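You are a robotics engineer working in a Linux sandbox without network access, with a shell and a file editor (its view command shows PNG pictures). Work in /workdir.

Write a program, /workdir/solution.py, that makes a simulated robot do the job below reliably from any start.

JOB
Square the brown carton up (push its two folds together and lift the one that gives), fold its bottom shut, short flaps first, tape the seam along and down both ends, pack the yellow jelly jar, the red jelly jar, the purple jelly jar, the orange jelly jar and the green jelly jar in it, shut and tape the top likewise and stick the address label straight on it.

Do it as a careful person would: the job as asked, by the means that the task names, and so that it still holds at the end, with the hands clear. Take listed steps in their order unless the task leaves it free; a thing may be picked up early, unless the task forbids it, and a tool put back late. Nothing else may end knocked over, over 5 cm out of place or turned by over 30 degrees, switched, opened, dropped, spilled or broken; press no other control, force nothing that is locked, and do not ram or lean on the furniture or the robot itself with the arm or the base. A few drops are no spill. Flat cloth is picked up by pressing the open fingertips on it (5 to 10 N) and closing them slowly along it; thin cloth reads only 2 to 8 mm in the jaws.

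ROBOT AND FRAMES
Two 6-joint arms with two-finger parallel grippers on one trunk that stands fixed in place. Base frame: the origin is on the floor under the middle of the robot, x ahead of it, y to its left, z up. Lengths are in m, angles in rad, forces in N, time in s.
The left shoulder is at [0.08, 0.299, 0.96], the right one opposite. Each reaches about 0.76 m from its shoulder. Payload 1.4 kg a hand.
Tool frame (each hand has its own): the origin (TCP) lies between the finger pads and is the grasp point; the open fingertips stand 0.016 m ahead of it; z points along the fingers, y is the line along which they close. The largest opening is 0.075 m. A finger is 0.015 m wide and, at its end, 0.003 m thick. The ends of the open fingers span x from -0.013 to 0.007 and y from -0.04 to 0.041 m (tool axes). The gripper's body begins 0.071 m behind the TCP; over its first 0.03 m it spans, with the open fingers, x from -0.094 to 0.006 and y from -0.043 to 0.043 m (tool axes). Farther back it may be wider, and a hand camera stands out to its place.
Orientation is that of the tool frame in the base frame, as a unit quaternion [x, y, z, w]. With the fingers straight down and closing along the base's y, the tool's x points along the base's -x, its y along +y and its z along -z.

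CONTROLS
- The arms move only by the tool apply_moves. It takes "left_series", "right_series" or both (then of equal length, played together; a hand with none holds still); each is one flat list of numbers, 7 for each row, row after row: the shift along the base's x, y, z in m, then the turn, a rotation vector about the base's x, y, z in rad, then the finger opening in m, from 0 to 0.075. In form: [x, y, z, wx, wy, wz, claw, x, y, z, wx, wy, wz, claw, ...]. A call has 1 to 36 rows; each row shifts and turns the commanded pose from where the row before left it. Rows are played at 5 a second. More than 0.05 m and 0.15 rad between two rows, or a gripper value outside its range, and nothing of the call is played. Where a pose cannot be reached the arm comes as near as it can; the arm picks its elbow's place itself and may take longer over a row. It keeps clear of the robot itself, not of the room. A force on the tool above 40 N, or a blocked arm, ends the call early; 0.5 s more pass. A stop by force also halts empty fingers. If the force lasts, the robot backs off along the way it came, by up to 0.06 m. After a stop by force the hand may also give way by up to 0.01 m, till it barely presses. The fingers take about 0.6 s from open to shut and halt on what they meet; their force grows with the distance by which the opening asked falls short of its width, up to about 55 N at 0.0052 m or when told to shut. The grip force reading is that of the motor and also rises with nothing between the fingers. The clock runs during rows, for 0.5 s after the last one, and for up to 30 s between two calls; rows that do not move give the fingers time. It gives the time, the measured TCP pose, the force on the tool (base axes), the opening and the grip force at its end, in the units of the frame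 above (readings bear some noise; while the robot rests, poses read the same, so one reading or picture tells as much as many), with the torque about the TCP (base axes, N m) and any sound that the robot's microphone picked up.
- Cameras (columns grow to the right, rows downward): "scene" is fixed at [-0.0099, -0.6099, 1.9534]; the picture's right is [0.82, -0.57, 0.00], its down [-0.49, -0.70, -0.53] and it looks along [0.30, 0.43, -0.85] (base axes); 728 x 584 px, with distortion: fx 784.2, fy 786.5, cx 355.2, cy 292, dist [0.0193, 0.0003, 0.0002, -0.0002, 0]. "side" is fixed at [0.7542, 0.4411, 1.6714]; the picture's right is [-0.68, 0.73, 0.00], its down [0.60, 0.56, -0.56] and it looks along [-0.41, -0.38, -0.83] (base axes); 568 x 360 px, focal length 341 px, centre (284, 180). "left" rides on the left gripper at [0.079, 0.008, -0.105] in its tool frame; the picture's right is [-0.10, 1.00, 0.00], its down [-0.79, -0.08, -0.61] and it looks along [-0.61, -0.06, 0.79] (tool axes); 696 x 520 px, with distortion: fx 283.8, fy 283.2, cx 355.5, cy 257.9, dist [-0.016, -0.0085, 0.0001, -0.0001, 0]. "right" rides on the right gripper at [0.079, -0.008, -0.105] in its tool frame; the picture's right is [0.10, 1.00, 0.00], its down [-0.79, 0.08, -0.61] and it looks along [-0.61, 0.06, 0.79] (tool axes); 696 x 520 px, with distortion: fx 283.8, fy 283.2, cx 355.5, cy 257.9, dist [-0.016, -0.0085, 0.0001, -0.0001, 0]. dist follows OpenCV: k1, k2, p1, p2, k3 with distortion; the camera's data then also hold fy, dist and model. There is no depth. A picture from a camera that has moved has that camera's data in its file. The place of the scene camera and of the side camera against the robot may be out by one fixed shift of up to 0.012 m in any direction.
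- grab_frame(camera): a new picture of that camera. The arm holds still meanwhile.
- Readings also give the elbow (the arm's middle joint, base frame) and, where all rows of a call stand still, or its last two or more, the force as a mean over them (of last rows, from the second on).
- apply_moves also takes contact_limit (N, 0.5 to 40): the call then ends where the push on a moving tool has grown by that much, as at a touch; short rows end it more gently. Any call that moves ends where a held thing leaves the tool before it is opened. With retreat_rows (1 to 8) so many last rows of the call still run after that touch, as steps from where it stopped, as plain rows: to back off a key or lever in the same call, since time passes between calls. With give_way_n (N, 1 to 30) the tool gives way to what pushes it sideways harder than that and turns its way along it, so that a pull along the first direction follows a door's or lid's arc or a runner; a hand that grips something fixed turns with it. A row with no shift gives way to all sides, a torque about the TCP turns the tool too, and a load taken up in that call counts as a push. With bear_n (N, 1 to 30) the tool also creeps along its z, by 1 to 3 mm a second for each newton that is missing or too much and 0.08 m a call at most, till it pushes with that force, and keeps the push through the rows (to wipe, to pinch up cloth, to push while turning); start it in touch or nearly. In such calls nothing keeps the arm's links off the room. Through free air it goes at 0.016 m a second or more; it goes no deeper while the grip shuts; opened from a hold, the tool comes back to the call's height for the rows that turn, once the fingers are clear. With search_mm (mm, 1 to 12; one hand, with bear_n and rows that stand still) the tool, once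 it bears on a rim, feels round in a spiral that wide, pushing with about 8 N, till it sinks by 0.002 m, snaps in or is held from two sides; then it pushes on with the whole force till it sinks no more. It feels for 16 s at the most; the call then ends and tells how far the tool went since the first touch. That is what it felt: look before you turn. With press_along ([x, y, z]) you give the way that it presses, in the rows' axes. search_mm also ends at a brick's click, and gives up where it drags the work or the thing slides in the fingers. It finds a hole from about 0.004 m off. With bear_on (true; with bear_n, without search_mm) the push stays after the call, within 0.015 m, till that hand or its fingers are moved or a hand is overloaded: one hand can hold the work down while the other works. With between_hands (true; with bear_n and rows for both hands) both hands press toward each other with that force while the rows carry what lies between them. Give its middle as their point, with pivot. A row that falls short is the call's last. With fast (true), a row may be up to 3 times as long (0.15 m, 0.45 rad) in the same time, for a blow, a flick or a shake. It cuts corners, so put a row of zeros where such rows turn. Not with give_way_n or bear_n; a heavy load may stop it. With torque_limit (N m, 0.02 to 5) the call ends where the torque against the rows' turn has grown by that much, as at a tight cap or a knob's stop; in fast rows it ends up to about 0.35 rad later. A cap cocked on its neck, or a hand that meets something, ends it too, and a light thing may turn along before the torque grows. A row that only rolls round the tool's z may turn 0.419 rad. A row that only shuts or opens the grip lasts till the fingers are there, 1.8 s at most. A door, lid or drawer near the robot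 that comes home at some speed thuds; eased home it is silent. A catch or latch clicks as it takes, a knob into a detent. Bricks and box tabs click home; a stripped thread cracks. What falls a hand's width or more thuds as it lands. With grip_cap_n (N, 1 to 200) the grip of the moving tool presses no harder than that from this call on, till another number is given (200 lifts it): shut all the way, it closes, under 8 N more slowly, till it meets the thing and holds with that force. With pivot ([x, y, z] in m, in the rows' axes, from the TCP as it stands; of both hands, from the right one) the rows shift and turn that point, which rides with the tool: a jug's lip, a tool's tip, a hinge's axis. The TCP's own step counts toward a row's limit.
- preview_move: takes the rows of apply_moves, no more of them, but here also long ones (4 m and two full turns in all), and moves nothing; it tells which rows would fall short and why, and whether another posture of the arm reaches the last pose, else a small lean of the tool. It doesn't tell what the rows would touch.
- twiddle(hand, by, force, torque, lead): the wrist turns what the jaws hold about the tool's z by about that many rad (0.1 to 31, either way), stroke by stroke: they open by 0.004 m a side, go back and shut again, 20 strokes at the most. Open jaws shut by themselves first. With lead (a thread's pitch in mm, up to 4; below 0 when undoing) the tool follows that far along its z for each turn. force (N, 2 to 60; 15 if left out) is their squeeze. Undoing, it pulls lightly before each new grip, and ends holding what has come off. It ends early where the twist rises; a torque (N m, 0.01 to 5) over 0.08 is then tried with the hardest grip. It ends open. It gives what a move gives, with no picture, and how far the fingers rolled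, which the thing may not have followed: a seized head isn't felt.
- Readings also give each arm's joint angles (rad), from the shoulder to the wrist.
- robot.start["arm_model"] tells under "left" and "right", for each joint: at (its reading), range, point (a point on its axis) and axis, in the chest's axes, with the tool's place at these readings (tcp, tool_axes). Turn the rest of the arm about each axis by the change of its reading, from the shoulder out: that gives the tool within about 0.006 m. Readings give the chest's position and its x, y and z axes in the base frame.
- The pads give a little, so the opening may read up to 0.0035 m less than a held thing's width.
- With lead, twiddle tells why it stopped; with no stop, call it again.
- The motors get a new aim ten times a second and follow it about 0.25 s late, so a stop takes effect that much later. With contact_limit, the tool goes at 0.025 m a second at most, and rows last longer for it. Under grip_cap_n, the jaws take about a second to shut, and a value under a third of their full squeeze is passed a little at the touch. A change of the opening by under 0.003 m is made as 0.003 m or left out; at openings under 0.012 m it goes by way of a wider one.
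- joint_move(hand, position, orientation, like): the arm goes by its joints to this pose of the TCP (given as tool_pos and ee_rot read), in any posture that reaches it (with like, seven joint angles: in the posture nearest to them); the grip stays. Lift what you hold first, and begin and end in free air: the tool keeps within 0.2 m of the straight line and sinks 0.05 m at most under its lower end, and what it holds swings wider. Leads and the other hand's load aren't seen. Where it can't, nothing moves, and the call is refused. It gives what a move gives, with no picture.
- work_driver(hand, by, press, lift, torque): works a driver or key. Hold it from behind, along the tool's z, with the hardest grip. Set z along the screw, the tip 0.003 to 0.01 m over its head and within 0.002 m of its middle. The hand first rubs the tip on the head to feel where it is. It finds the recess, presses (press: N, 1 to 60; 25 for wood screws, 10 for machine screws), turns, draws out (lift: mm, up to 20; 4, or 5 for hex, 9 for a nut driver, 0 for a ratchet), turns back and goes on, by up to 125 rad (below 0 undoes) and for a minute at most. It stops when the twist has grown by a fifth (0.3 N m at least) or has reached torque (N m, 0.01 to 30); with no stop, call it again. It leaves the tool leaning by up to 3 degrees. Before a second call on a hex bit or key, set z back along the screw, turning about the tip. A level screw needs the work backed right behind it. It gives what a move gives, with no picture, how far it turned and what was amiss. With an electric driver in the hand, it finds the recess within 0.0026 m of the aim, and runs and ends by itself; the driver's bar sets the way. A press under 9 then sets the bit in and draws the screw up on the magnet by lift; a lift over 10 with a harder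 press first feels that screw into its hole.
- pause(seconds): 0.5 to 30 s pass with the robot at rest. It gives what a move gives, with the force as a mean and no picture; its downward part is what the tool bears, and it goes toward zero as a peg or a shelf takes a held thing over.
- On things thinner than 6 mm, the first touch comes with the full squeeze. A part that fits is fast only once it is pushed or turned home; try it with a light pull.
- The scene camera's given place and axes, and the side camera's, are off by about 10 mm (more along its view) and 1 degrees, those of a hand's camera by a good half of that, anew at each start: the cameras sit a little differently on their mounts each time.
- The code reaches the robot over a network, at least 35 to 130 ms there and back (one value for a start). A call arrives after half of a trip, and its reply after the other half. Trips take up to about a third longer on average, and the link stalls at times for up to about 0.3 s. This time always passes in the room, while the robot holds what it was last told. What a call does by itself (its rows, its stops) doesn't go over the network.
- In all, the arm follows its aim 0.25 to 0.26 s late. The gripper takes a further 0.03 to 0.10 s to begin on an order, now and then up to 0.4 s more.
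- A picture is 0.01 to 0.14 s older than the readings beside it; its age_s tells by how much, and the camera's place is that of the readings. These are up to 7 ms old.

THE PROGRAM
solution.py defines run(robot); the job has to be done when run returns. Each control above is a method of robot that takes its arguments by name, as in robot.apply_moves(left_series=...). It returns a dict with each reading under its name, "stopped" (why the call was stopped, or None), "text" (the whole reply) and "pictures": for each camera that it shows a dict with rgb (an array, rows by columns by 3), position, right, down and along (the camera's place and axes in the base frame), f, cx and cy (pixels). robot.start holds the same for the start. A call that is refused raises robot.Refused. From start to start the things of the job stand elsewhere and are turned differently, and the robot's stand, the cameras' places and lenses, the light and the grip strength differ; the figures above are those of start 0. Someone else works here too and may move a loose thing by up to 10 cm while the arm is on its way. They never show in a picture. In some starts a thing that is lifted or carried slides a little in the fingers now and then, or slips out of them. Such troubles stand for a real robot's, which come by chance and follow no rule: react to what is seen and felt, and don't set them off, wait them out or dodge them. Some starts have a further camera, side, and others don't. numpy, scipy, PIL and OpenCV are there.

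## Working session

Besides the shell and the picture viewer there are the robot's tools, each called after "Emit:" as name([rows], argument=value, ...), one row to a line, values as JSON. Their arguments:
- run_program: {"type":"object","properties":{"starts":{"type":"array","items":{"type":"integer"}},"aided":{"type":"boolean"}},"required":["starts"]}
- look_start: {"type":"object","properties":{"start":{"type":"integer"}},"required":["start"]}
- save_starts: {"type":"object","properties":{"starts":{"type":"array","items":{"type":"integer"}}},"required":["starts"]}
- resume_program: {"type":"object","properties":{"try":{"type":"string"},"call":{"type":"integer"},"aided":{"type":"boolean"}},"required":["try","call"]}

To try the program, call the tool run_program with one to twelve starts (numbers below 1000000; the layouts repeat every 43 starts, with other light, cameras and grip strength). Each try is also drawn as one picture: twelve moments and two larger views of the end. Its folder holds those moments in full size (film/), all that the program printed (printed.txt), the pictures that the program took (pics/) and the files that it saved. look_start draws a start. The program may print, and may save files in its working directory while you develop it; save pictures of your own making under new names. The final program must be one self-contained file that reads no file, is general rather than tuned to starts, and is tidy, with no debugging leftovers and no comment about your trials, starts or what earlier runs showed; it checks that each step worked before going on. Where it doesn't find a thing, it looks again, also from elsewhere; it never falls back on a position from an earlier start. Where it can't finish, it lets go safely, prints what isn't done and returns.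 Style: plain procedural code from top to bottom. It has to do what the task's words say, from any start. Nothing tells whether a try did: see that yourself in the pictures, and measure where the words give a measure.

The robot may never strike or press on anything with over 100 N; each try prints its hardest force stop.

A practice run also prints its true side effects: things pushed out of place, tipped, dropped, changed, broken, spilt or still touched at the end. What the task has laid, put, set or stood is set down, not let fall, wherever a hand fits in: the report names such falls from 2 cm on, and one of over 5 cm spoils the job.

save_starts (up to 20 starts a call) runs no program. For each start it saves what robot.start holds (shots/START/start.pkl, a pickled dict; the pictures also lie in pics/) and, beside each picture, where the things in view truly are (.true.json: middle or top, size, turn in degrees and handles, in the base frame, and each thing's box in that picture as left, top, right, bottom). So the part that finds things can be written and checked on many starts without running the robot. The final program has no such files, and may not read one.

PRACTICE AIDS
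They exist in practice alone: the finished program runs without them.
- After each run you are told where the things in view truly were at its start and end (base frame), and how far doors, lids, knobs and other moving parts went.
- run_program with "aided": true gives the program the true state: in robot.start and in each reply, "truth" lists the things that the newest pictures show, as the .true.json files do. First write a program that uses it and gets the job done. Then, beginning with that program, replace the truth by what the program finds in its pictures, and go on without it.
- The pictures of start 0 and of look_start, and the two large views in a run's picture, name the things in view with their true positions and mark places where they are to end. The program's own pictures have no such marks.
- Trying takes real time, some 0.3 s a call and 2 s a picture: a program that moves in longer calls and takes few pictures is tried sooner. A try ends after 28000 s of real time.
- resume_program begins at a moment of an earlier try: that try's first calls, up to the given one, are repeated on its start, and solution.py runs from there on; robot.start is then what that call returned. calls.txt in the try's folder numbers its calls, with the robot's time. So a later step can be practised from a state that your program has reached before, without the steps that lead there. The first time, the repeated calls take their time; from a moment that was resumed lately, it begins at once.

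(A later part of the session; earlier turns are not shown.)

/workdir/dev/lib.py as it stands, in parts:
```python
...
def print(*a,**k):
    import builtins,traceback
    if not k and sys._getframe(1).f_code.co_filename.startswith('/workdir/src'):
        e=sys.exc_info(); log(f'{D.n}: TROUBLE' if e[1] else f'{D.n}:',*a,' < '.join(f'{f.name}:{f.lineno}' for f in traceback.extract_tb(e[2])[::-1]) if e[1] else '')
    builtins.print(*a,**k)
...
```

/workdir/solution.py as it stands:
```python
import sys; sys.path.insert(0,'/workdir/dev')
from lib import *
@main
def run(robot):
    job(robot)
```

```bash
cd /workdir; cat dev/lib.py; cat dev/sol.sh; cat dev/ed.py
```

```text
# dev harness: production parts + logging, resume, cached calibration
import inspect,glob,os,json,pickle,sys,hashlib,time
for _f in sorted(glob.glob('/workdir/src/*.py')): exec(compile(open(_f).read(),_f,'exec'))
from PIL import Image
np.set_printoptions(precision=3,suppress=True,linewidth=200)
L,R_=LEFT,RIGHT
class D: n=0; hist={}; tag=''; quiet=False
def log(*a):
    with open('log.txt','a') as f: print(*a,file=f)
def truth(name): return [t for t in S.reply.get('truth',[]) if t['name']==name]
def t2m(p): return S.t2m[0]@vec(*p)+S.t2m[1]
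def tsum():
    o={''.join(w[0] for w in t['name'].split()[2:4]):t['now'] for t in S.reply.get('truth',[]) if 'now' in t}
    return ' '.join(f'{k}{v:.0f}' for k,v in sorted(o.items()) if k not in('bw','lw') and (abs(v)>2 or k=='rw'))
def cerr(b):
    "model minus truth: middle (mm, carton axes), yaw, skew, true tilt"
    t=truth('brown carton')
    if not t or not hasattr(S,'t2m') or 'centre' not in t[0]: return None
    c=t2m(t[0]['centre']); k=min((6,9),key=lambda k:np.linalg.norm(b.boxes[k][0]-c))
    w={x['name'].split()[2]:x['now'] for x in S.reply['truth'] if x['name'].endswith(' wall')}
    sk=w.get('right',w.get('left',180-w.get('back',180-b.skew))); sk=sk if k==6 and (b.skew-90)*(sk-90)>-50 or b.skew<60 else 180-sk if b.under>45 else sk
    dy=(b.yaw-t[0]['yaw']-np.degrees(rotvec(S.t2m[0])[2])+90)%180-90; A=rot_z(-rad(dy))@b.axes
    mid=c+(1 if k==6 else -1)*A@vec(HALF_WIDTH*np.cos(rad(sk)),HALF_WIDTH*np.sin(rad(sk))+CARD/2,0)+A[:,2]*WALL/2
    return np.r_[(b.middle-mid)@b.axes*1000,dy,b.skew-sk,t[0]['tilt']]
def terr(b):
    e=cerr(b)
    return '' if e is None else f"err{e[:3].round().astype(int)} y{e[3]:.1f} s{e[4]:.0f} t{e[5]:.0f}".replace('[ ','[')
def herr(name,p,R):
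    "model minus truth (mm, thing axes)"
    if not hasattr(S,'t2m'): return ''
    f=lambda x:str((x*1000).round().astype(int)).replace('[ ','[')
    if name==GUN:
        t=truth('red tape gun')
        if not t or 'handles' not in t[0]: return ''
        a,b=(vec(-.1383,.0499,0)-(t2m(t[0]['centre'])-p)@R),(vec(-.232,.033,0)-(t2m(t[0]['handles'][0])-p)@R)
        return 'h'+f(b)+'r'+f(b+(a-b)*2.5)
    t=truth('address label' if name==LABEL else 'jelly jar'); c=p+R@vec(0,0,0.0325*(name!=LABEL))
    return f(min(((c-t2m(x['centre']))@R for x in t if 'centre' in x),key=np.linalg.norm,default=0*EZ))
def snap():
    D.hist[D.n]=pickle.dumps({k:v for k,v in vars(S).items() if k not in('robot','reply','views','points','doubt')})
    with open('hist.pkl','ab') as f: pickle.dump((D.n,D.hist[D.n]),f)
_call,_play,_look=call,play,look
def call(name,**a):
    if name=='grab_frame' and S.swaying: call('pause',seconds=0.5)
    snap(); r=_call(name,**a); D.n+=1
    if r.get('stopped'): log(f'#{D.n}',name,str(r['stopped'])[:150])
    if name=='grab_frame':
        p=r['pictures'][a['camera']]; os.makedirs('my',exist_ok=True); Image.fromarray(p['rgb']).save(f"my/{D.n:03d}_{a['camera']}.jpg",quality=93,subsampling=0)
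    return r
def show(hs,tag=''):
    r=S.reply; out=f"#{D.n} [{r['time_s']:.0f}] {tag} "
    for h in hs:
        p,R=where(h); c,Rc=S.aim[h][:2]
        out+=f"{h[0].upper()}{p} e{((p-c)*1000).round().astype(int)} r{np.degrees(np.linalg.norm(rotvec(R@Rc.T))):.0f} F{np.round(force(h)).astype(int)} o{opening(h)*1000:.0f} g{r[h+'_gripper_force']:.0f} "
    if r['stopped']: out+=' STOP '+str(r['stopped'])[:80]
    for k in r:
        if 'reach' in k or 'leant' in k or 'sound' in k or 'hear' in k: out+=f' {k[:60] if 'leant' in k else k[:24]}:{str(r[k])[:90]}'
    log(' '.join(out.split()).replace('[ ','['))
def caller(): return [f.function for f in inspect.stack(0)[2:] if f.function not in('move','move_both','push_with','shift','steer','<listcomp>')][0][:12]
def play(rows):
    try: _play(rows)
    finally:
        pickle.dump((D.n,S.command,{k:v for k,v in S.reply.items() if k!='pictures'},caller()),open('replies.pkl','ab'))
        if not D.quiet or S.reply['stopped'] or any('reach' in k or 'leant' in k for k in S.reply): show(rows,caller())
def note(*a): log(f'{D.n}:',' '.join(' '.join(str(x.round(1) if isinstance(x,np.ndarray) and abs(x).max()>1 else x) for x in a).split()).replace('np.float64',''))
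def look(hand,picture=None):
    v=_look(hand,picture)
    v['file']=os.path.abspath(f'my/{D.n:03d}_{hand}')
    if picture is None: pickle.dump({k:x for k,x in v.items() if k not in('rgb','smooth','free')},open(f"my/{D.n:03d}_{hand}.pkl",'wb'))
    return v
grab=look
def revive(V):
    S.held=getattr(S,'held',{h:balls() for h in HANDS})
    for i,v in enumerate(V):
        v['smooth']=cv2.GaussianBlur(v['rgb'].astype(np.float32),(0,0),0.7); v.setdefault('claw',0.075)
        if 'other arm' in v: v['arms']=v['other arm']
        if 'arms' not in v:
            o=V[i^1] if len(V)==20 else None; v['arms']=arm_balls(o['hand'],o['joints']+S.errors[o['hand']][:6],0.075) if o else balls()
        v['free']=free_pixels(v)
    return V
def lean(V): return [{k:x for k,x in v.items() if k not in('smooth','free')} for v in V]
_follow=follow_carton
def follow_carton(views,box,*spread):
    t0=time.time(); b,sc=_follow(views,box,*spread)
    pickle.dump(([v['file'] for v in views],box,spread,b,S.reply.get('truth',[]),getattr(S,'t2m',None)),open(f'my/{D.n:03d}_track.pkl','wb'))
    note(f'see {sc:.2f} ({b.middle[0]:.3f},{b.middle[1]:.3f}) t{(b.table-S.table)*1000:.0f} y{b.yaw:.0f} s{b.skew:.0f}',b.flaps.round().astype(int),'|',terr(b),tsum())
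    return b,sc
_calibrate=calibrate
def calibrate():
    f=S.cache
    if os.path.exists(f) and type(S.robot).__name__=='Fake':
        e,_,_,V=pickle.load(open(f,'rb')); S.errors.update(e); S.aim={h:(*where(h),WIDE,NO_PUSH) for h in HANDS}; return revive(V)
    return _calibrate()
def init(robot,src=None,n=None):
    begin(robot); D.n=0; D.hist={}; D.quiet=True
    if src:
        src=glob.glob(f'/workdir/runs/{src}*')[0]; f=open(src+'/hist.pkl','rb')
        try:
            while 1: k,v=pickle.load(f); D.hist[k]=v
        except EOFError: pass
        with open('hist.pkl','wb') as g:
            for k in D.hist:
                if k<n: pickle.dump((k,D.hist[k]),g)
        vars(S).update(pickle.loads(D.hist[n])); S.trim={h:v.copy() for h,v in S.trim.items()}; D.n=n; S.grip=getattr(S,'grip',{h:None for h in HANDS}); return
    fresh(robot); survey()
def fresh(robot):
    key=hashlib.md5(repr([robot.start['left_tool_pos'],robot.start['right_tool_pos'],robot.start['pictures']['left']['f']]).encode()).hexdigest()[:8]
    S.cache=f'/workdir/cache/{key}.pkl'; log(os.getcwd(),key)
_survey=survey
def survey():
    T0=S.robot.start.get('truth',[]); n0=note; sc=[]; globals()['note']=lambda *a:sc.append(a[1])
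    try: _survey()
    finally: globals()['note']=n0; note('survey',*sc,np.degrees(S.errors[LEFT][:6]).round().astype(int),np.degrees(S.errors[RIGHT][:6]).round().astype(int))
    P=np.array([t['centre'] for t in T0 if t['name'] in('jelly jar','address label') and 'centre' in t])
    if len(P)>2:
        M=np.array([t.p+EZ*0.032*(n!=LABEL) for n,t in S.things.items() if n!=GUN]); Q=M[cdist(P,M).argmin(1)]
        a,b=P-P.mean(0),Q-Q.mean(0); A=rot_z(np.arctan2(np.cross(a,b)[:,2].sum(),(a*b)[:,:2].sum())); S.t2m=(A,Q.mean(0)-A@P.mean(0)); note('t2m resid',(np.linalg.norm(P@A.T+S.t2m[1]-Q,axis=1)*1000).round())
STEPS[0]=(STEPS[0][0],survey)
def print(*a,**k):
    import builtins,traceback
    if not k and sys._getframe(1).f_code.co_filename.startswith('/workdir/src'):
        e=sys.exc_info(); log(f'{D.n}: TROUBLE' if e[1] else f'{D.n}:',*a,' < '.join(f'{f.name}:{f.lineno}' for f in traceback.extract_tb(e[2])[::-1]) if e[1] else '')
    builtins.print(*a,**k)
def job(robot,first=0,last=99):
    if first==0: begin(robot); D.n=0; D.hist={}; D.quiet=True; fresh(robot)
    for k,(title,*step) in list(enumerate(STEPS))[first:last]: note('STEP',k,title,round(S.reply['time_s']),round(time.time()-T00)); persist(*step)
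    note('ALL DONE')
T00=time.time()
def tip(p,R,off=(0,0,0.016)): return np.array(p)-R@np.array(off)
T=0.7345
def main(f):
    def run(robot):
        try: f(robot)
        except BaseException:
            import traceback; e=sys.exc_info(); log('FAIL',repr(e[1])[:300],' < '.join(f'{f.name}:{f.lineno}' for f in traceback.extract_tb(e[2])[::-1]))
        finally: snap(); log('end',D.n,round(S.reply['time_s']))
    return run
def why(hand,ws,boxes=(),others=balls()):
    "per waypoint: reserve(joint) and least gaps in mm (ball index)"
    o=[]
    for w in ws:
        q,st=motor_angles(hand,*w[:2]); m=np.minimum(q-JOINT_LOW,JOINT_HIGH-q); g=pose_balls(hand,w); s=f'r{reserve(hand,*w[:2]):.2f}j{m.argmin() if m.min()<8*st else "S"}'
        for n,a in (('T',([slab(S.table)],balls())),('R',(ROBOT_BOXES,balls())),('B',(boxes,balls())),('O',([],others))):
            d=gaps(g,*a)
            if d.min()<0.02: k=(d/np.minimum(0.4*g[:,3],0.01)).argmin(); s+=f' {n}{d[k]*1000:.0f}#{k}'
        o.append(s)
    return ' | '.join(o)
#!/bin/bash
# sol.sh 'body lines' : writes a dev solution.py
{ echo "import sys; sys.path.insert(0,'/workdir/dev')"; echo "from lib import *"; echo "@main"; echo "def run(robot):"; echo "$1" | sed 's/^/    /'; } > /workdir/solution.py
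import os; os.chdir('/workdir')
def path(f): return f if '.' in f else f'src/{f}.py'
def sub(f,a,b,n=1):
    f=path(f); s=open(f).read(); assert s.count(a)==n,(f,a,s.count(a)); open(f,'w').write(s.replace(a,b))
def swap(f,first,nxt,new):
    "replace from `first` up to (not including) `nxt` (None: end of file)"
    f=path(f); s=open(f).read(); i=s.index(first); j=s.index(nxt,i+1) if nxt else len(s); open(f,'w').write(s[:i]+new+s[j:])
```

```bash
cd /workdir; python3 dev/post.py 129_start53 585 615 | cut -c1-200; echo; python3 dev/post.py 129_start68 182 210 | cut -c1-200; echo;  python3 dev/post.py 129_start74 172 196 | cut -c1-200; echo; python3 dev/post.py 129_start56 165 192 | cut -c1-200
```

```text
587 fold L[-28 -28 52] e[-1 0 3] r1 F[0 -4 -1] o74 R[70 3 1] e[1 -1 -2] r0 F[0 0 3] o0 | err[1 3 2] y0.1 s-3 t90 fb90 lt50 rb90 rt92 rw89
588 fold L[-18 -29 43] e[2 -1 1] r0 F[0 0 2] o75 R[69 2 2] e[0 -1 -1] r0 F[2 -1 4] o0 | err[1 3 2] y0.1 s-3 t90 fb90 lt57 rb90 rt91 rw89
589 fold L[-12 -29 30] e[2 -1 0] r0 F[-2 -2 2] o74 R[68 2 2] e[-1 -1 0] r0 F[2 0 4] o0 | err[1 3 2] y0.1 s-3 t90 lt69 rb90 rt90 rw89
590 fold L[-8 -31 17] e[2 -3 -2] r1 F[0 1 2] o74 | err[1 3 2] y0.1 s-3 t90 bb90 lt81 rb90 rt89 rw89
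591 fold L[-8 -33 3] e[0 -5 -3] r1 F[0 1 3] o74 R[69 2 3] e[-1 -1 0] r0 F[0 0 2] o0 | err[1 3 2] y0.1 s-3 t90 bb90 lt91 rb90 rt89 rw89
592 straddle_sho L[-2 -33 1] e[-2 -5 -4] r1 F[-1 3 1] o75 R[68 2 3] e[-1 -1 0] r0 F[0 0 1] o0 | err[1 3 2] y0.1 s-3 t90 bb90 lt93 rb90 rt89 rw89
593 settle L[0 -33 1] e[0 -5 -4] r1 F[-1 -1 2] o75 | err[1 3 2] y0.1 s-3 t90 bb90 lt94 rb90 rt89 rw89
594 settle L[0 -32 -1] e[0 -4 -6] r1 F[-1 -1 2] o75 | err[1 3 2] y0.1 s-3 t90 bb90 lt94 rb90 rt89 rw89
595 settle L[2 -31 -2] e[2 -3 -7] r1 F[-1 -1 2] o75 | err[1 3 2] y0.1 s-3 t90 bb90 lt95 rb90 rt89 rw89
596 settle | err[1 3 2] y0.1 s-3 t90 bb90 lt95 rb90 rt89 rw89
597 settle L[2 -31 -2] e[2 -3 -7] r1 F[-1 -1 1] o75 | err[1 3 3] y0.1 s-3 t90 bb90 lt95 rb90 rt89 rw89
602 straddle_sho L[7 -32 -13] e[7 -4 -8] r2 F[-1 -3 3] o74 R[71 -1 -2] e[2 -3 -5] r1 F[1 -1 -1] o0 | err[1 3 2] y0.2 s-3 t90 bb90 fb90 lt75 rt99 rw89
603 settle L[6 -32 -12] e[6 -4 -7] r2 F[2 -2 4] o74 R[72 -2 -3] e[3 -4 -6] r1 F[0 0 1] o0 | err[1 3 2] y0.2 s-3 t90 bb90 fb90 lt74 rt100 rw89
604 settle L[5 -32 -13] e[5 -4 -8] r1 F[1 -3 3] o74 | err[1 3 2] y0.2 s-3 t90 bb90 fb90 lt74 rt101 rw89
605 settle | err[1 3 2] y0.2 s-3 t90 bb90 fb90 lt74 rt101 rw89
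606 settle | err[1 3 2] y0.2 s-3 t90 bb90 fb90 lt74 rt101 rw89
607 settle | err[1 3 2] y0.2 s-3 t90 bb90 fb90 lt74 rt101 rw89
608 ease R[71 1 0] e[2 -2 -3] r1 F[-1 -1 0] o0 | err[1 3 2] y0.2 s-3 t90 bb90 fb90 lt74 rt101 rw89
609 straddle_sho R[147 19 61] e[-3 -1 1] r1 F[-2 1 -1] o40 | err[1 3 3] y0.2 s-3 t90 bb90 fb90 lt74 rt101 rw89
614 travel R[133 73 63] e[0 -2 -1] r1 F[1 -4 0] o40 | err[-1 2 2] y-0.3 s-3 t90 bb90 fb90 lt74 rt101 rw89
615 pinch_flap L[7 -31 -14] e[4 -5 -9] r1 F[1 -2 3] o74 R[89 77 47] e[3 2 1] r0 F[1 -1 1] o40 | err[-1 2 2] y-0.3 s-3 t90 bb90 fb90 lt74 rt101 rw89

182 close L[-1 -28 -7] e[0 0 -2] r0 F[-2 -1 3] o75 R[78 79 47] e[-1 -1 1] r0 F[1 0 0] o2 | err[1 -1 2] y0.6 s0 t90 bb-3 lb98 rb98 rw87
183 bend_long_fl | err[1 -1 2] y0.6 s0 t90 bb-3 lb98 rb98 rw87
184 turn_far_fla R[78 65 46] e[0 2 0] r1 F[1 1 0] o2 | err[1 -1 1] y0.6 s0 t90 bb16 lb97 rb98 rw87
185 turn_far_fla R[78 50 39] e[0 2 0] r0 F[-1 3 2] o2 | err[2 -1 2] y-0.4 s0 t90 bb36 lb98 rb98 rw87
186 turn_far_fla R[77 39 27] e[-1 2 0] r0 F[2 1 3] o2 | err[3 -1 2] y-0.4 s-0 t90 bb57 lb98 rb98 rw88
187 ease L[-2 -28 -2] e[-2 0 3] r0 F[0 0 2] o75 | err[2 -2 2] y0.6 s-0 t90 bb57 lb94 rb94 rw88
188 bend_long_fl L[-1 -69 95] e[-1 -1 -5] r1 F[-1 0 -2] o75 | err[2 -2 2] y0.6 s-0 t90 bb57 lb86 rb89 rw88
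189 travel L[2 -107 59] e[2 -2 -1] r1 F[1 1 2] o0 | err[2 -2 2] y0.6 s-0 t90 bb57 lb86 rb89 rw88
190 fold L[1 -82 58] e[1 -4 -2] r0 F[1 -1 0] o0 | err[2 -2 2] y0.6 s-0 t90 bb57 lb86 rb89 rw88
191 fold L[1 -62 54] e[1 -5 -3] r1 F[1 -4 4] o0 R[76 37 26] e[-2 1 -1] r1 F[1 5 3] o2 | err[3 0 2] y0.6 s-1 t90 bb58 fb22 lb87 rb89 rw88
192 fold L[2 -43 43] e[2 -7 -3] r1 F[1 -5 5] o0 R[76 37 26] e[-2 1 -2] r1 F[-1 5 1] o2 | err[2 0 2] y0.6 s-1 t90 bb58 fb44 lb88 rb88 rw89
193 turn_far_fla R[73 42 34] e[-3 -2 0] r2 F[2 4 0] o3 | err[5 0 2] y-0.4 s-1 t90 bb46 fb44 lb88 rb88 rw89
194 fold L[2 -29 22] e[2 -8 -6] r2 F[2 -5 5] o0 R[73 42 33] e[-3 -3 -1] r2 F[1 2 1] o3 | err[5 0 2] y-0.4 s-1 t90 bb46 fb71 lb89 rb88 rw89
195 fold L[3 -26 4] e[3 -11 -1] r2 F[-1 -2 10] o0 R[73 43 34] e[-3 -1 0] r1 F[0 0 1] o2 | err[5 0 2] y-0.4 s-1 t90 bb45 fb90 lb90 rb90 rw89
196 fold L[4 -26 5] e[4 -11 0] r2 F[0 -1 15] o0 | err[5 0 2] y-0.4 s-1 t90 bb45 fb90 lb90 rb90 rw89
197 settle L[4 -24 5] e[4 -9 0] r2 F[0 -6 15] o0 | err[3 -2 2] y0.6 s-1 t90 bb45 fb90 lb90 rb90 rw89
198 settle L[3 -20 5] e[3 -5 0] r1 F[0 -6 16] o0 R[75 46 34] e[-1 2 0] r1 F[0 2 0] o3 | err[3 -6 2] y0.6 s-1 t90 bb45 fb90 ft-3 lb90 rb90 rw89
199 settle L[3 -19 4] e[3 -4 -1] r1 F[1 -6 16] o0 | err[2 -6 2] y1.6 s-1 t90 bb45 fb90 ft-4 lb90 rb90 rw89
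200 settle L[3 -17 4] e[3 -2 -1] r1 F[0 -6 16] o0 | err[2 -7 2] y1.6 s-1 t90 bb45 fb90 ft-4 lb90 rb90 rw89
201 settle | err[2 -8 2] y1.6 s-1 t90 bb45 fb90 ft-5 lb90 rb90 rw89
202 ease R[76 47 34] e[0 3 0] r1 F[-2 4 0] o2 | err[2 -8 2] y1.6 s-1 t90 bb45 fb90 ft-5 lb90 rb90 rw89
203 let_go_of_fl L[3 -15 4] e[3 0 -1] r1 F[1 -6 15] o0 | err[2 -9 2] y1.6 s-1 t90 bb39 fb90 ft-6 lb90 rb90 rw89
204 let_go_of_fl L[3 -13 4] e[3 2 -1] r1 F[0 -5 14] o0 R[139 26 52] e[-3 -2 0] r0 F[-2 1 -1] o20 | err[2 -12 2] y1.6 s-1 t90 bb32 fb90 ft-6 lb90 rb90 rw89
209 travel L[4 -23 4] e[2 3 -1] r1 F[0 -5 13] o0 R[70 70 65] e[0 -2 -1] r1 F[0 1 0] o0 | err[1 -2 2] y0.2 s-1 t90 bb32 fb90 ft-6 lb90 rb90 rw89
210 fold R[69 52 52] e[-1 3 0] r1 F[-1 3 1] o0 | err[1 -2 2] y0.2 s-1 t90 bb33 fb90 ft-6 lb90 rb90 rw89

172 fold L[-30 -28 51] e[-1 0 1] r0 F[0 2 2] o75 R[71 2 -1] e[1 -2 -4] r1 F[0 0 2] o0 | err[-1 5 1] y0.6 s-1 t90 lb48 rb100 rw87
173 fold L[-23 -28 43] e[-2 0 0] r0 F[-1 4 4] o75 | err[-1 5 1] y0.6 s-1 t90 lb58 rb100 rw87
174 fold L[-15 -30 29] e[-1 -2 -2] r1 F[-2 -3 0] o75 | err[-1 6 1] y0.6 s-1 t90 lb70 rb100 rw87
175 fold L[-12 -31 15] e[-2 -3 -4] r1 F[0 1 4] o75 | err[-1 6 1] y0.6 s-1 t90 lb83 rb100 rw87
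176 fold L[-12 -30 4] e[-5 -2 -2] r1 F[0 3 4] o75 R[70 2 0] e[0 -2 -2] r1 F[0 -1 1] o0 | err[-1 6 1] y0.6 s-1 t90 lb94 rb96 rw87
177 straddle_sho L[-4 -31 2] e[-4 -3 -3] r1 F[-1 -1 2] o75 R[69 3 3] e[-1 -1 0] r0 F[-1 1 3] o0 | err[-2 5 1] y0.6 s-1 t90 lb95 rb94 rw87
178 settle L[-2 -31 2] e[-2 -3 -3] r1 F[-2 -2 2] o75 | err[-2 5 1] y0.6 s-1 t90 lb95 rb94 rw87
179 settle L[0 -30 2] e[0 -2 -3] r1 F[-1 -1 3] o75 | err[-2 5 1] y0.6 s-1 t90 lb95 rb94 rw87
180 settle L[1 -30 1] e[1 -2 -4] r0 F[-2 -1 2] o75 | err[-2 5 1] y0.6 s-1 t90 lb96 rb94 rw87
181 settle L[8 -29 0] e[8 -1 -5] r1 F[0 -5 0] o75 | err[-2 5 1] y0.6 s-1 t90 lb79 rb94 rw87
182 settle L[7 -29 -2] e[7 -1 -7] r1 F[0 0 3] o75 | err[-2 5 1] y0.6 s-1 t90 lb80 rb94 rw87
187 straddle_sho L[6 -29 -10] e[6 -1 -5] r2 F[1 -1 2] o75 R[70 0 -2] e[2 -3 -4] r1 F[0 -1 2] o0 | err[0 5 1] y1.5 s-1 t90 lb54 rb100 rw87
188 settle L[3 -29 -11] e[3 -1 -6] r1 F[-1 -2 2] o75 | err[0 5 1] y1.5 s-1 t90 lb54 rb101 rw87
189 settle L[2 -29 -11] e[2 -1 -6] r0 F[-1 -3 3] o75 | err[0 5 1] y1.5 s-1 t90 lb54 rb101 rw87
190 ease R[69 2 0] e[0 -1 -3] r1 F[2 0 -1] o0 | err[0 5 1] y1.5 s-1 t90 lb54 rb101 rw87
191 straddle_sho R[148 17 56] e[-2 -3 -5] r1 F[0 0 -3] o40 | err[0 5 1] y1.5 s-1 t90 lb54 rb101 rw87
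196 travel R[127 73 61] e[0 -3 -2] r0 F[1 -2 0] o40 | err[-1 4 1] y0.6 s-1 t90 lb54 rb101 rw87

165 fold L[-29 -27 47] e[-3 1 -1] r0 F[-1 1 0] o75 R[70 3 1] e[1 -1 -3] r0 F[0 0 2] o0 | err[-1 3 1] y1.1 s-0 t90 bb-3 lb52 rb98 rw87
166 fold L[-23 -27 39] e[-3 1 -2] r0 F[-1 2 2] o75 | err[-1 3 1] y1.1 s-0 t90 bb-3 lb61 rb98 rw87
167 fold L[-17 -28 29] e[-4 0 -1] r0 F[-1 2 3] o75 | err[0 4 0] y0.1 s-0 t90 bb-3 lb71 rb98 rw87
168 fold L[-14 -29 15] e[-4 -1 -3] r1 F[1 2 3] o75 | err[0 4 1] y0.1 s-0 t90 bb-3 lb84 rb98 rw87
169 fold L[-13 -29 5] e[-5 -1 -1] r1 F[0 5 4] o75 R[71 4 -1] e[2 0 -4] r1 F[0 0 2] o0 | err[0 4 1] y0.1 s-0 t90 bb-3 lb94 rb98 rw87
170 straddle_sho L[-6 -29 4] e[-6 -1 -1] r1 F[-2 -1 0] o75 | err[0 4 1] y0.1 s-0 t90 bb-3 lb94 rb97 rw87
171 settle L[-3 -29 4] e[-3 -1 -1] r1 F[-1 0 3] o75 R[70 4 1] e[2 0 -2] r0 F[-1 -1 2] o0 | err[-1 4 1] y0.1 s-0 t90 bb-3 lb94 rb97 rw87
172 settle L[2 -29 4] e[2 -1 -1] r0 F[0 0 2] o75 | err[-1 4 1] y0.1 s-0 t90 bb-3 lb94 rb97 rw87
173 settle R[70 4 2] e[1 1 -2] r0 F[0 0 3] o0 | err[-1 4 1] y0.1 s-0 t90 bb-3 lb94 rb97 rw87
174 settle L[3 -29 3] e[3 -1 -2] r1 F[-1 1 2] o75 | err[-1 4 1] y0.1 s-0 t90 bb-3 lb96 rb97 rw87
175 settle L[2 -29 1] e[2 -1 -4] r0 F[-1 -1 3] o75 | err[-1 4 1] y0.1 s-0 t90 bb-3 lb96 rb97 rw87
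180 straddle_sho L[3 -30 -9] e[3 -2 -4] r1 F[-1 -5 2] o75 R[71 4 -1] e[3 -1 -4] r1 F[-1 0 3] o0 | err[0 4 1] y-0.8 s-0 t90 bb-3 lb99 rb100 rw87
181 settle L[2 -30 -9] e[2 -2 -4] r1 F[-1 -1 3] o75 | err[0 4 1] y-0.8 s-0 t90 bb-3 lb99 rb100 rw87
182 settle L[2 -29 -10] e[2 -1 -5] r1 F[1 0 3] o75 | err[0 4 1] y-0.8 s-0 t90 bb-3 lb100 rb101 rw87
183 settle L[1 -29 -11] e[1 -1 -6] r1 F[1 -1 3] o75 R[71 4 -2] e[3 -1 -5] r1 F[0 1 3] o0 | err[0 4 1] y-0.8 s-0 t90 bb-3 lb100 rb102 rw87
184 settle L[1 -29 -11] e[1 -1 -6] r0 F[0 0 3] o75 | err[0 4 1] y-0.8 s-0 t90 bb-3 lb101 rb103 rw87
185 ease R[70 4 0] e[2 0 -3] r1 F[1 0 0] o0 | err[0 4 1] y-0.8 s-0 t90 bb-3 lb101 rb102 rw87
186 straddle_sho R[148 19 60] e[-2 -1 0] r1 F[-1 -1 -1] o40 | err[0 4 1] y-0.8 s-0 t90 bb-3 lb101 rb102 rw87
191 travel R[126 74 62] e[0 -4 -1] r0 F[1 -3 -1] o40 | err[0 4 1] y-0.6 s-0 t90 bb-3 lb101 rb103 rw87
192 pinch_flap R[82 77 45] e[2 0 -1] r0 F[3 -1 0] o40 | err[0 4 1] y-0.6 s-0 t90 bb-3 lb101 rb103 rw87
```

```bash
cd /workdir; ls runs | sed 's/_.*//' | uniq | tr '\n' ' '; echo; grep -H -E ": straddle" runs/*/log.txt | python3 -c "
import sys,re
R=[]
for l in sys.stdin:
    m=re.search(r'runs/(\w+)/log.txt:(\d+): straddle \[\s*(\S+)\s+(\S+)\s+(\S+?)\s*\]',l)
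    if not m: continue
    top='lt' in l or 'rt' in l
    a=re.search(r' lt(-?\d+)' if top else r' lb(-?\d+)',l); b=re.search(r' rt(-?\d+)' if top else r' rb(-?\d+)',l); e=re.search(r'err\[(-?\d+)',l)
    R.append((float(m[3]),float(m[5]),int(a[1]) if a else None,int(b[1]) if b else None,int(e[1]) if e else None,m[1],m[2]))
R.sort()
for r in R:
    if abs(r[0])>2.5 or (r[2] or 99)<90 or (r[3] or 99)<90: print(r)
print(len(R))
"
```

```text
004 005 006 007 008 009 010 011 012 013 014 015 016 017 018 019 020 021 022 023 024 025 026 027 028 029 030 031 032 033 034 035 036 037 038 039 040 041 042 043 044 045 046 047 048 049 050 051 052 053 054 055 056 057 058 059 060 061 062 063 064 065 066 067 068 069 070 071 072 073 074 075 076 077 078 079 080 081 082 083 084 085 086 087 088 089 090 091 092 093 094 095 096 097 098 099 100 101 102 103 104 105 106 107 108 109 110 111 112 113 114 115 116 117 118 119 120 121 122 123 124 125 126 127 128 129 
(2.7, -11.3, 100, 100, 0, '129_start68', '628')
(2.7, -7.7, None, None, 0, '129_start75', '182')
(3.0, -11.9, 100, 99, -2, '129_start69', '627')
(3.0, -11.3, None, None, -1, '129_start74', '195')
(3.7, -11.5, 99, 99, -4, '129_start70', '695')
(5.4, -14.0, None, None, 0, '129_start65', '209')
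(7.1, -12.8, 74, 101, -1, '129_start53', '613')
24
```

```bash
cd /workdir; cat z.sh; ls runs/129_start74/my | sed -n 1,200p | grep jpg | tr '\n' ' ' | cut -c1-1500; ./z.sh 1 129_start74/183 129_start74/184 129_start74/185 129_start74/186
```

```text
#!/bin/bash
# z.sh scale file:l,t,r,b ...   (files in newest run's my/, or run/file)
R=$(ls -d /workdir/runs/* | sort -V | tail -1); python3 - $R "$@" <<'P'
import sys,glob
from PIL import Image,ImageDraw
R=sys.argv[1]; sc=float(sys.argv[2]); ims=[]
for a in sys.argv[3:]:
    f,_,b=a.partition(':')
    fs=sorted(glob.glob('/workdir/runs/'+f.split('/')[0]+'*/my/'+f.split('/')[1]+'*.jpg') if '/' in f else glob.glob(R+'/my/'+f+'*.jpg'))
    for f in fs:
        im=Image.open(f)
        if b: im=im.crop(tuple(map(int,b.split(','))))
        im=im.resize((int(im.width*sc),int(im.height*sc)),Image.LANCZOS); ImageDraw.Draw(im).text((2,2),f.split('/')[-1],fill='yellow'); ims.append(im)
x=y=h=0; pos=[]
for im in ims:
    if x and x+im.width>1500: x=0; y+=h; h=0
    pos.append((x,y)); x+=im.width; h=max(h,im.height)
o=Image.new('RGB',(max(p[0]+i.width for p,i in zip(pos,ims)),y+h))
for p,im in zip(pos,ims): o.paste(im,p)
o.save('/workdir/v/m.png')
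P
003_left.jpg 004_right.jpg 007_left.jpg 008_right.jpg 011_left.jpg 012_right.jpg 015_left.jpg 016_right.jpg 019_left.jpg 020_right.jpg 023_left.jpg 024_right.jpg 027_left.jpg 028_right.jpg 031_left.jpg 032_right.jpg 035_left.jpg 036_right.jpg 040_scene.jpg 044_left.jpg 045_right.jpg 046_scene.jpg 054_left.jpg 055_right.jpg 056_scene.jpg 060_left.jpg 061_right.jpg 062_scene.jpg 069_left.jpg 070_right.jpg 071_scene.jpg 075_left.jpg 076_right.jpg 077_scene.jpg 085_left.jpg 086_right.jpg 087_scene.jpg 099_left.jpg 100_right.jpg 101_scene.jpg 1030_left.jpg 1031_right.jpg 1032_scene.jpg 105_right.jpg 106_scene.jpg 1081_left.jpg 1082_right.jpg 1083_scene.jpg 1086_left.jpg 1090_right.jpg 1093_left.jpg 1094_right.jpg 1095_scene.jpg 1101_left.jpg 1102_right.jpg 1103_scene.jpg 1107_left.jpg 1108_scene.jpg 1118_left.jpg 1119_right.jpg 1120_scene.jpg 1123_left.jpg 1124_right.jpg 1125_scene.jpg 1150_left.jpg 1153_left.jpg 1154_right.jpg 1155_scene.jpg 118_left.jpg 119_right.jpg 120_scene.jpg 131_left.jpg 132_right.jpg 133_scene.jpg 143_left.jpg 144_right.jpg 145_scene.jpg 169_left.jpg 170_right.jpg 171_scene.jpg 184_left.jpg 185_right.jpg 186_scene.jpg 193_left.jpg 194_right.jpg 195_scene.jpg 215_left.jpg 216_right.jpg 217_scene.jpg 223_left.jpg 
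```

```bash
cd /workdir; ./z.sh 1 129_start74/184 129_start74/186 129_start74/193 129_start74/195
```

```text
(no output)
```

View /workdir/v/m.png

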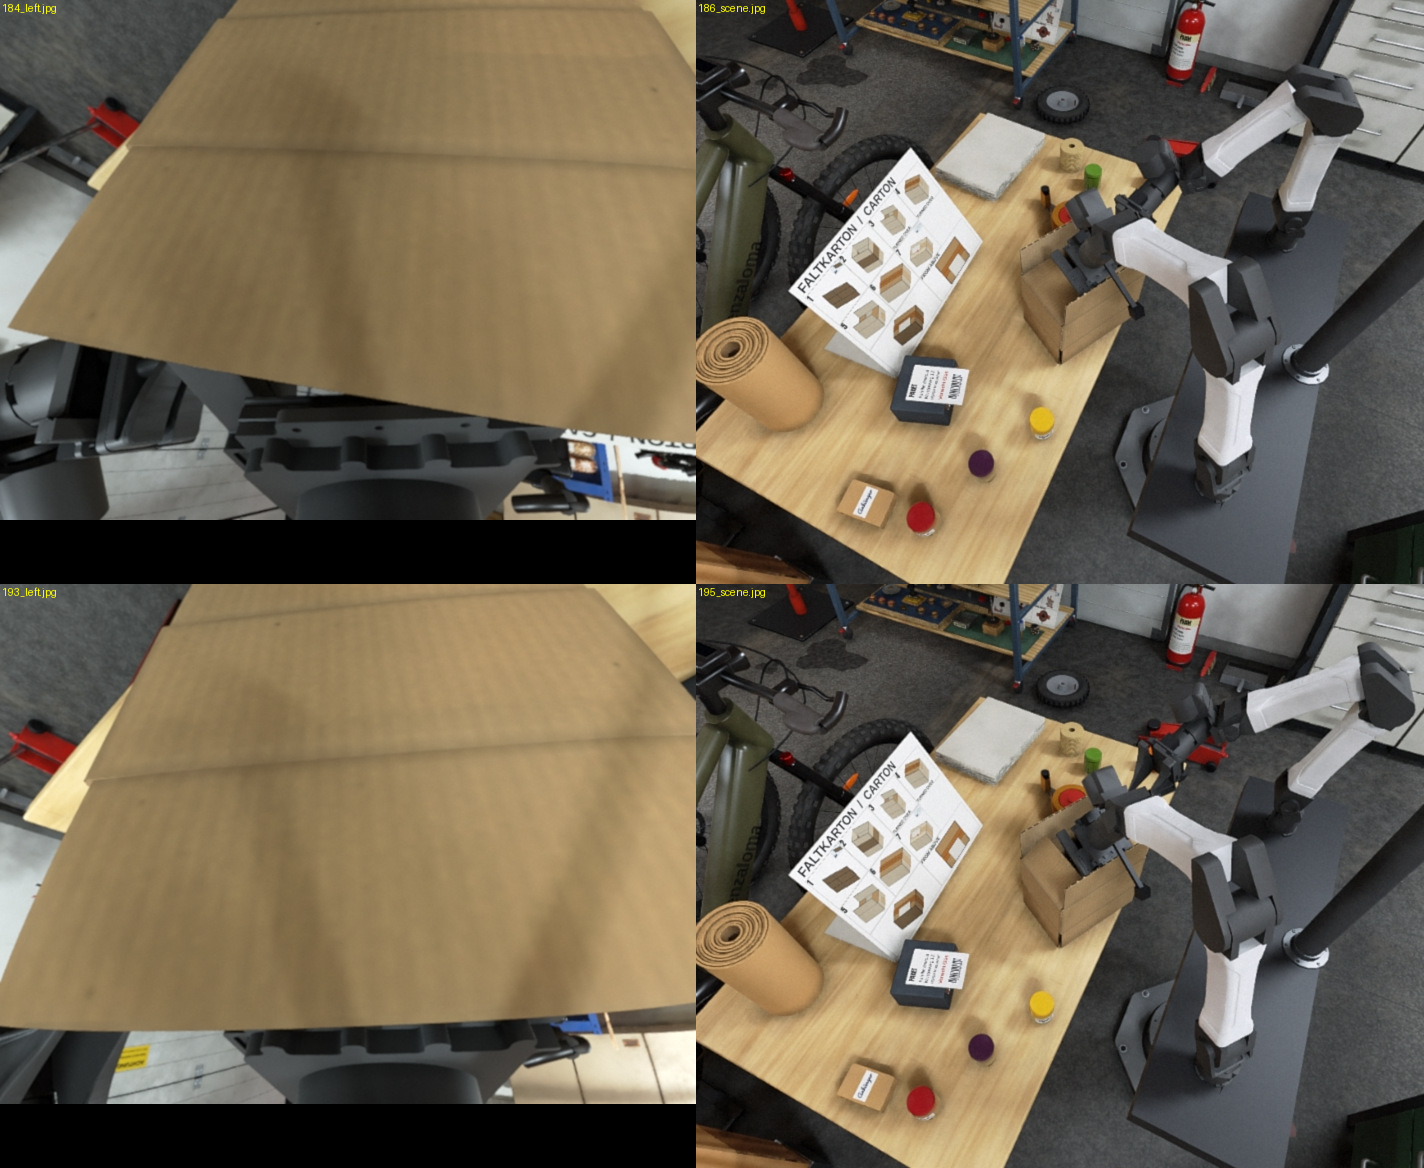

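```bash
cd /workdir; ./z.sh 1 129_start74/185 129_start74/194 129_start56/178 129_start56/189; cat src/e_see.py
```

```text
# ---------------------------------------------------------------- seeing

def project(view, points):
    """Pixels of points, and which of them the picture shows beside the arms."""
    local = (points - view["place"]) @ view["axes"]
    xy = local[..., :2] / np.maximum(local[..., 2:], 0.02)
    K, dist = lens(view)
    r2 = np.minimum((xy * xy).sum(-1, keepdims=True), 3)
    pixels = xy * (1 + dist[0] * r2 + dist[1] * r2 * r2) * (K[0, 0], K[1, 1]) + K[:2, 2]
    index = np.clip(pixels + 0.5, 0, np.array(view["free"].shape[::-1]) - 1).astype(int)
    return pixels, view["free"][index[..., 1], index[..., 0]] & (local[..., 2] > 0.03)


def free_pixels(view):
    """Where neither the arms nor the picture's border are in the way."""
    free = np.zeros(view["rgb"].shape[:2], np.uint8)
    free[4:-4, 4:-4] = 1
    around = np.vstack([np.eye(3), -np.eye(3), CORNERS / np.sqrt(3)])
    outlines = [project(dict(view, free=free), ball[:3] + around * (ball[3] * 1.1 + 0.002))[0] for ball in view["arms"]
                if (ball[:3] - view["place"]) @ view["axes"][:, 2] > ball[3] + 0.02]
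    if view["hand"] in HANDS:
        errors = S.errors[view["hand"]]
        tool = dict(view, place=view["mount"][0] + errors[6:9], axes=turn(errors[9:]) @ view["mount"][1], free=free)
        inner, outer = view["claw"] / 2 - 0.003, view["claw"] / 2 + 0.004
        finger = np.array([(0.009, inner, 0.017), (0.009, outer + 0.002, 0.017), (-0.012, inner, 0.017), (-0.09, inner, -0.04),
                           (-0.09, outer + 0.03, -0.04), (0.01, outer + 0.032, -0.038), (0.01, inner, -0.05), (0.01, outer + 0.03, -0.055)])
        palm = np.array([(x, y, z) for x in (-0.094, 0.01) for y in (-0.055, 0.055) for z in (-0.04, -0.085)])
        outlines += [project(tool, part)[0] for part in (finger, finger * (1, -1, 1), palm)]
    for outline in outlines:
        cv2.fillConvexPoly(free, cv2.convexHull(outline.astype(np.int32)), 0)
    return free > 0


def sample(image, pixels):
    flat = pixels.reshape(-1, pixels.shape[-2], 2).astype(np.float32)
    return cv2.remap(image, flat, None, cv2.INTER_LINEAR).reshape(pixels.shape[:-1] + image.shape[2:])


def grid(low, high, z, step):
    x, y = np.meshgrid(np.arange(low[0], high[0], step), np.arange(low[1], high[1], step), indexing="ij")
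    return np.stack([x, y, np.full_like(x, z)], -1)


def consensus(views, points):
    """For each point the median colour over the views that show it; zero where none does."""
    layers, count = np.zeros((len(views), *points.shape), np.float32), 0
    for view, layer in zip(views, layers):
        pixels, shown = project(view, points)
        layer[:] = np.where(shown[..., None], sample(view["smooth"], pixels), np.inf)
        count = count + shown[None, ..., None]
    layers.sort(axis=0)
    middle = np.take_along_axis(layers, np.maximum(count - 1, 0) // 2, 0) + np.take_along_axis(layers, count // 2, 0)
    return np.where(count > 0, middle / 2, 0)[0]


# An outline is a set of points on edges, the edges' directions, and boxes that can hide them.

CORNERS = np.array([(a, b, c) for a in (-1, 1) for b in (-1, 1) for c in (-1, 1)], float)
ALONG_EDGE = np.array([-0.75, -0.45, -0.15, 0.15, 0.45, 0.75])
EDGE_POINTS = np.array([np.roll([t, a, b], k) for k in range(3) for a in (-1, 1) for b in (-1, 1) for t in ALONG_EDGE])
EDGE_WAYS = np.repeat(np.eye(3), 4 * len(ALONG_EDGE), axis=0)


def box_edges(boxes, sides=2):
    count = 4 * len(ALONG_EDGE) * sides
    return (np.vstack([m + (EDGE_POINTS[:count] * half) @ A.T for m, A, half in boxes]),
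            np.vstack([EDGE_WAYS[:count] @ A.T for _, A, _ in boxes]))


def circle(middle, radius, count=24):
    a = np.linspace(0, 2 * np.pi, count, endpoint=False)
    return middle + radius * np.column_stack([np.cos(a), np.sin(a), 0 * a]), np.column_stack([-np.sin(a), np.cos(a), 0 * a])


def drum(middle, radius, half_height):
    """Boxes that fill an upright cylinder."""
    return [(middle, rot_z(a), vec(0.92 * radius, 0.38 * radius, half_height)) for a in np.arange(4) * np.pi / 4]


def outline_at(p, R, edges, boxes):
    return np.vstack([e[0] for e in edges]) @ R.T + p, np.vstack([e[1] for e in edges]) @ R.T, boxes_at(p, R, boxes)


def boxes_at(p, R, boxes):
    return [(p + R @ middle, R @ axes, half) for middle, axes, half in boxes]


def hidden(points, eye, boxes):
    out = np.zeros(len(points), bool)
    for middle, axes, half in boxes:
        start, way = (points - middle) @ axes, (eye - points) @ axes + 1e-9
        a, b = (0.0003 - half - start) / way, (half - 0.0003 - start) / way
        out |= np.maximum(np.minimum(a, b).max(1), 0) < np.minimum(np.maximum(a, b).min(1), 1)
    return out


def across_edges(view, outline, reach):
    """The outline's visible points: which they are, their pixels, the normals there, and how much edge lies along these."""
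    points, ways, boxes = outline
    pixels, shown = project(view, points)
    along = project(view, points + 0.001 * ways)[0] - pixels
    length = np.linalg.norm(along, axis=1, keepdims=True)
    keep = np.flatnonzero(shown & (length[:, 0] > 0.15) & ~hidden(points, view["place"], boxes))
    along = along[keep] / length[keep]
    normal = along[:, ::-1] * (1, -1)
    if not len(keep):
        return keep, pixels[keep], normal, np.zeros((0, 2 * reach + 1))
    line = pixels[keep, None] + np.arange(-reach - 1, reach + 2)[:, None] * normal[:, None]
    colours = np.array([sample(view["smooth"], line + t * along[:, None]) for t in (-4, -2, 0, 2, 4)])
    steps = colours[:, :, 2:] - colours[:, :, :-2]
    strength = np.maximum(np.linalg.norm(steps.mean(0), axis=2) - np.linalg.norm(steps.std(0), axis=2), 0)
    index = np.clip(line[:, 1:-1], 0, np.array(view["free"].shape[::-1]) - 1).astype(int)
    return keep, pixels[keep], normal, strength * view["free"][index[..., 1], index[..., 0]]


def support(views, outline, tolerance=1.5):
    """Which points lie on an edge in the pictures (0 to 1), summed over the views, and in how many they are visible."""
    found, visible = np.zeros((2, len(outline[0])))
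    reach = int(2 * tolerance) + 1
    for view in views:
        keep, _, _, strength = across_edges(view, outline, reach + 1)
        found[keep] += (edge_peaks(strength) * np.exp(-0.5 * (np.arange(-reach, reach + 1) / tolerance) ** 2)).max(1, initial=0)
        visible[keep] += 1
    return found, visible


def edge_peaks(strength):
    inner = strength[:, 1:-1]
    return inner ** 2 / (inner ** 2 + 36) * (inner >= np.maximum(strength[:, :-2], strength[:, 2:]))


def agreement(views, outline, tolerance=1.5):
    found, visible = support(views, outline, tolerance)
    return found.sum() / (visible.sum() + 5)


def fit_edges(views, shape, x, spread, scales=(4, 3, 3, 2, 1.5, 1.2)):
    """Tunes the numbers x, each about as far as its spread, till shape(x) lies on the pictures' edges."""
    x0, spread = np.array(x, float), np.array(spread, float)
    z = np.zeros(len(x0))
    for scale in scales:
        outline = shape(x0 + z * spread)
        moved = np.array([shape(x0 + (z + 0.01 * d) * spread)[0] for d in np.eye(len(z))])
        reach = int(2.5 * scale) + 1
        offsets, slopes, peaks = np.arange(-reach, reach + 1), [], []
        for view in views:
            keep, pixels, normal, strength = across_edges(view, outline, reach + 1)
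            slopes.append(np.einsum("kni,ni->nk", project(view, moved[:, keep])[0] - pixels, normal) / 0.01)
            peaks.append(edge_peaks(strength))
        slopes, peaks, change = np.vstack(slopes), np.vstack(peaks), np.zeros(len(z))
        for _ in range(4):
            weight = peaks * np.exp(-0.5 * ((offsets - (slopes @ change)[:, None]) / scale) ** 2)
            weight /= (weight.sum(1, keepdims=True) + 0.25) * (scale + 2) ** 2
            change = np.linalg.solve(slopes.T @ (slopes * weight.sum(1, keepdims=True)) + np.eye(len(z)), slopes.T @ (weight @ offsets) - z)
        z += change
    return x0 + z * spread, agreement(views, shape(x0 + z * spread))


def best_matches(layers, points, pattern, yaws, count):
    """Slides and turns a pattern (for each top-down layer, rows of x, y and weight); gives x, y, yaw and score of its best places."""
    step = points[1, 0, 0] - points[0, 0, 0]
    size = int(max(np.hypot(*rows[:, :2].T).max() for rows in pattern) / step) + 2
    best, best_yaw = np.full((2, *points.shape[:2]), -1.0)
    for yaw in yaws:
        score = 0
        for layer, rows in zip(layers, pattern):
            kernel = np.zeros((2 * size + 1, 2 * size + 1), np.float32)
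            np.add.at(kernel, tuple(np.round(rows[:, :2] @ rot_z(rad(yaw))[:2, :2].T / step).astype(int).T + size), rows[:, 2])
            score = score + cv2.filter2D(layer.astype(np.float32), -1, kernel, borderType=cv2.BORDER_CONSTANT)
        best_yaw[score > best], best = yaw, np.maximum(best, score)
    peaks = np.dstack([points[..., :2], best_yaw, best])[best == ndimage.maximum_filter(best, 7)]
    return peaks[np.argsort(-peaks[:, 3])[:count]]
```

View /workdir/v/m.png

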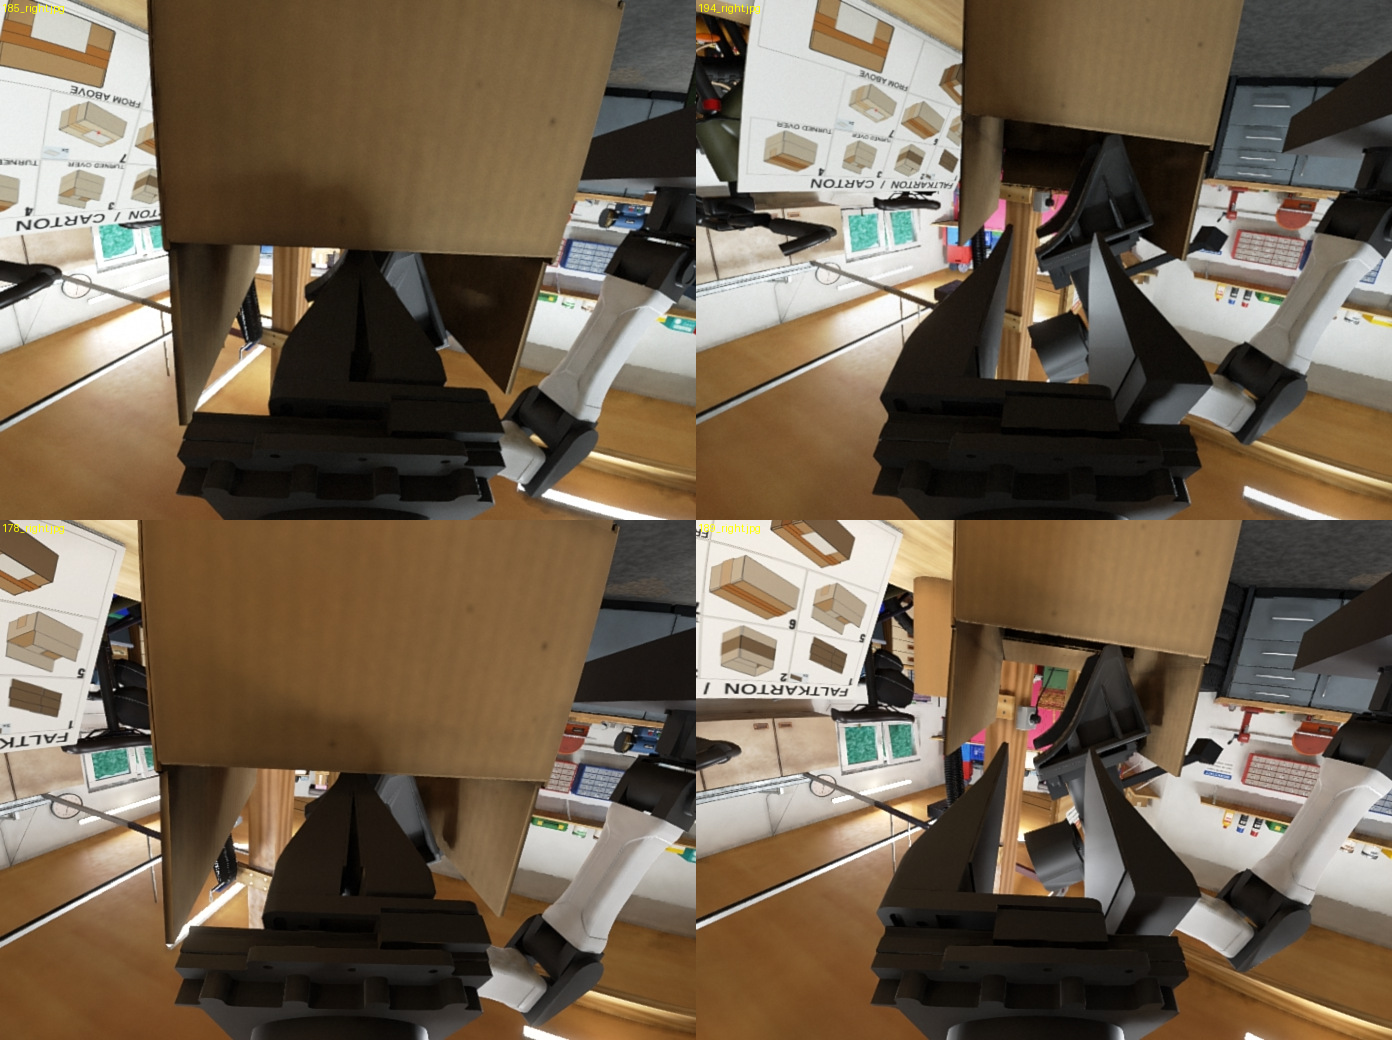

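```bash
cd /workdir; ls runs/12[0-8]*/log.txt 2>/dev/null | wc -l; grep -l -E "straddle|slid " runs/*/log.txt | tr '\n' ' ' | cut -c1-1500; echo; grep -H -E ": (straddle|slid) " runs/1[12][0-8]*/log.txt runs/1[01]9*/log.txt| cut -c6-150 | tail -70
```

```text
18
runs/124_start3/log.txt runs/124_start5/log.txt runs/124_start8/log.txt runs/129_start53/log.txt runs/129_start56/log.txt runs/129_start61/log.txt runs/129_start65/log.txt runs/129_start68/log.txt runs/129_start69/log.txt runs/129_start70/log.txt runs/129_start71/log.txt runs/129_start73/log.txt runs/129_start74/log.txt runs/129_start75/log.txt runs/129_start76/log.txt 
```

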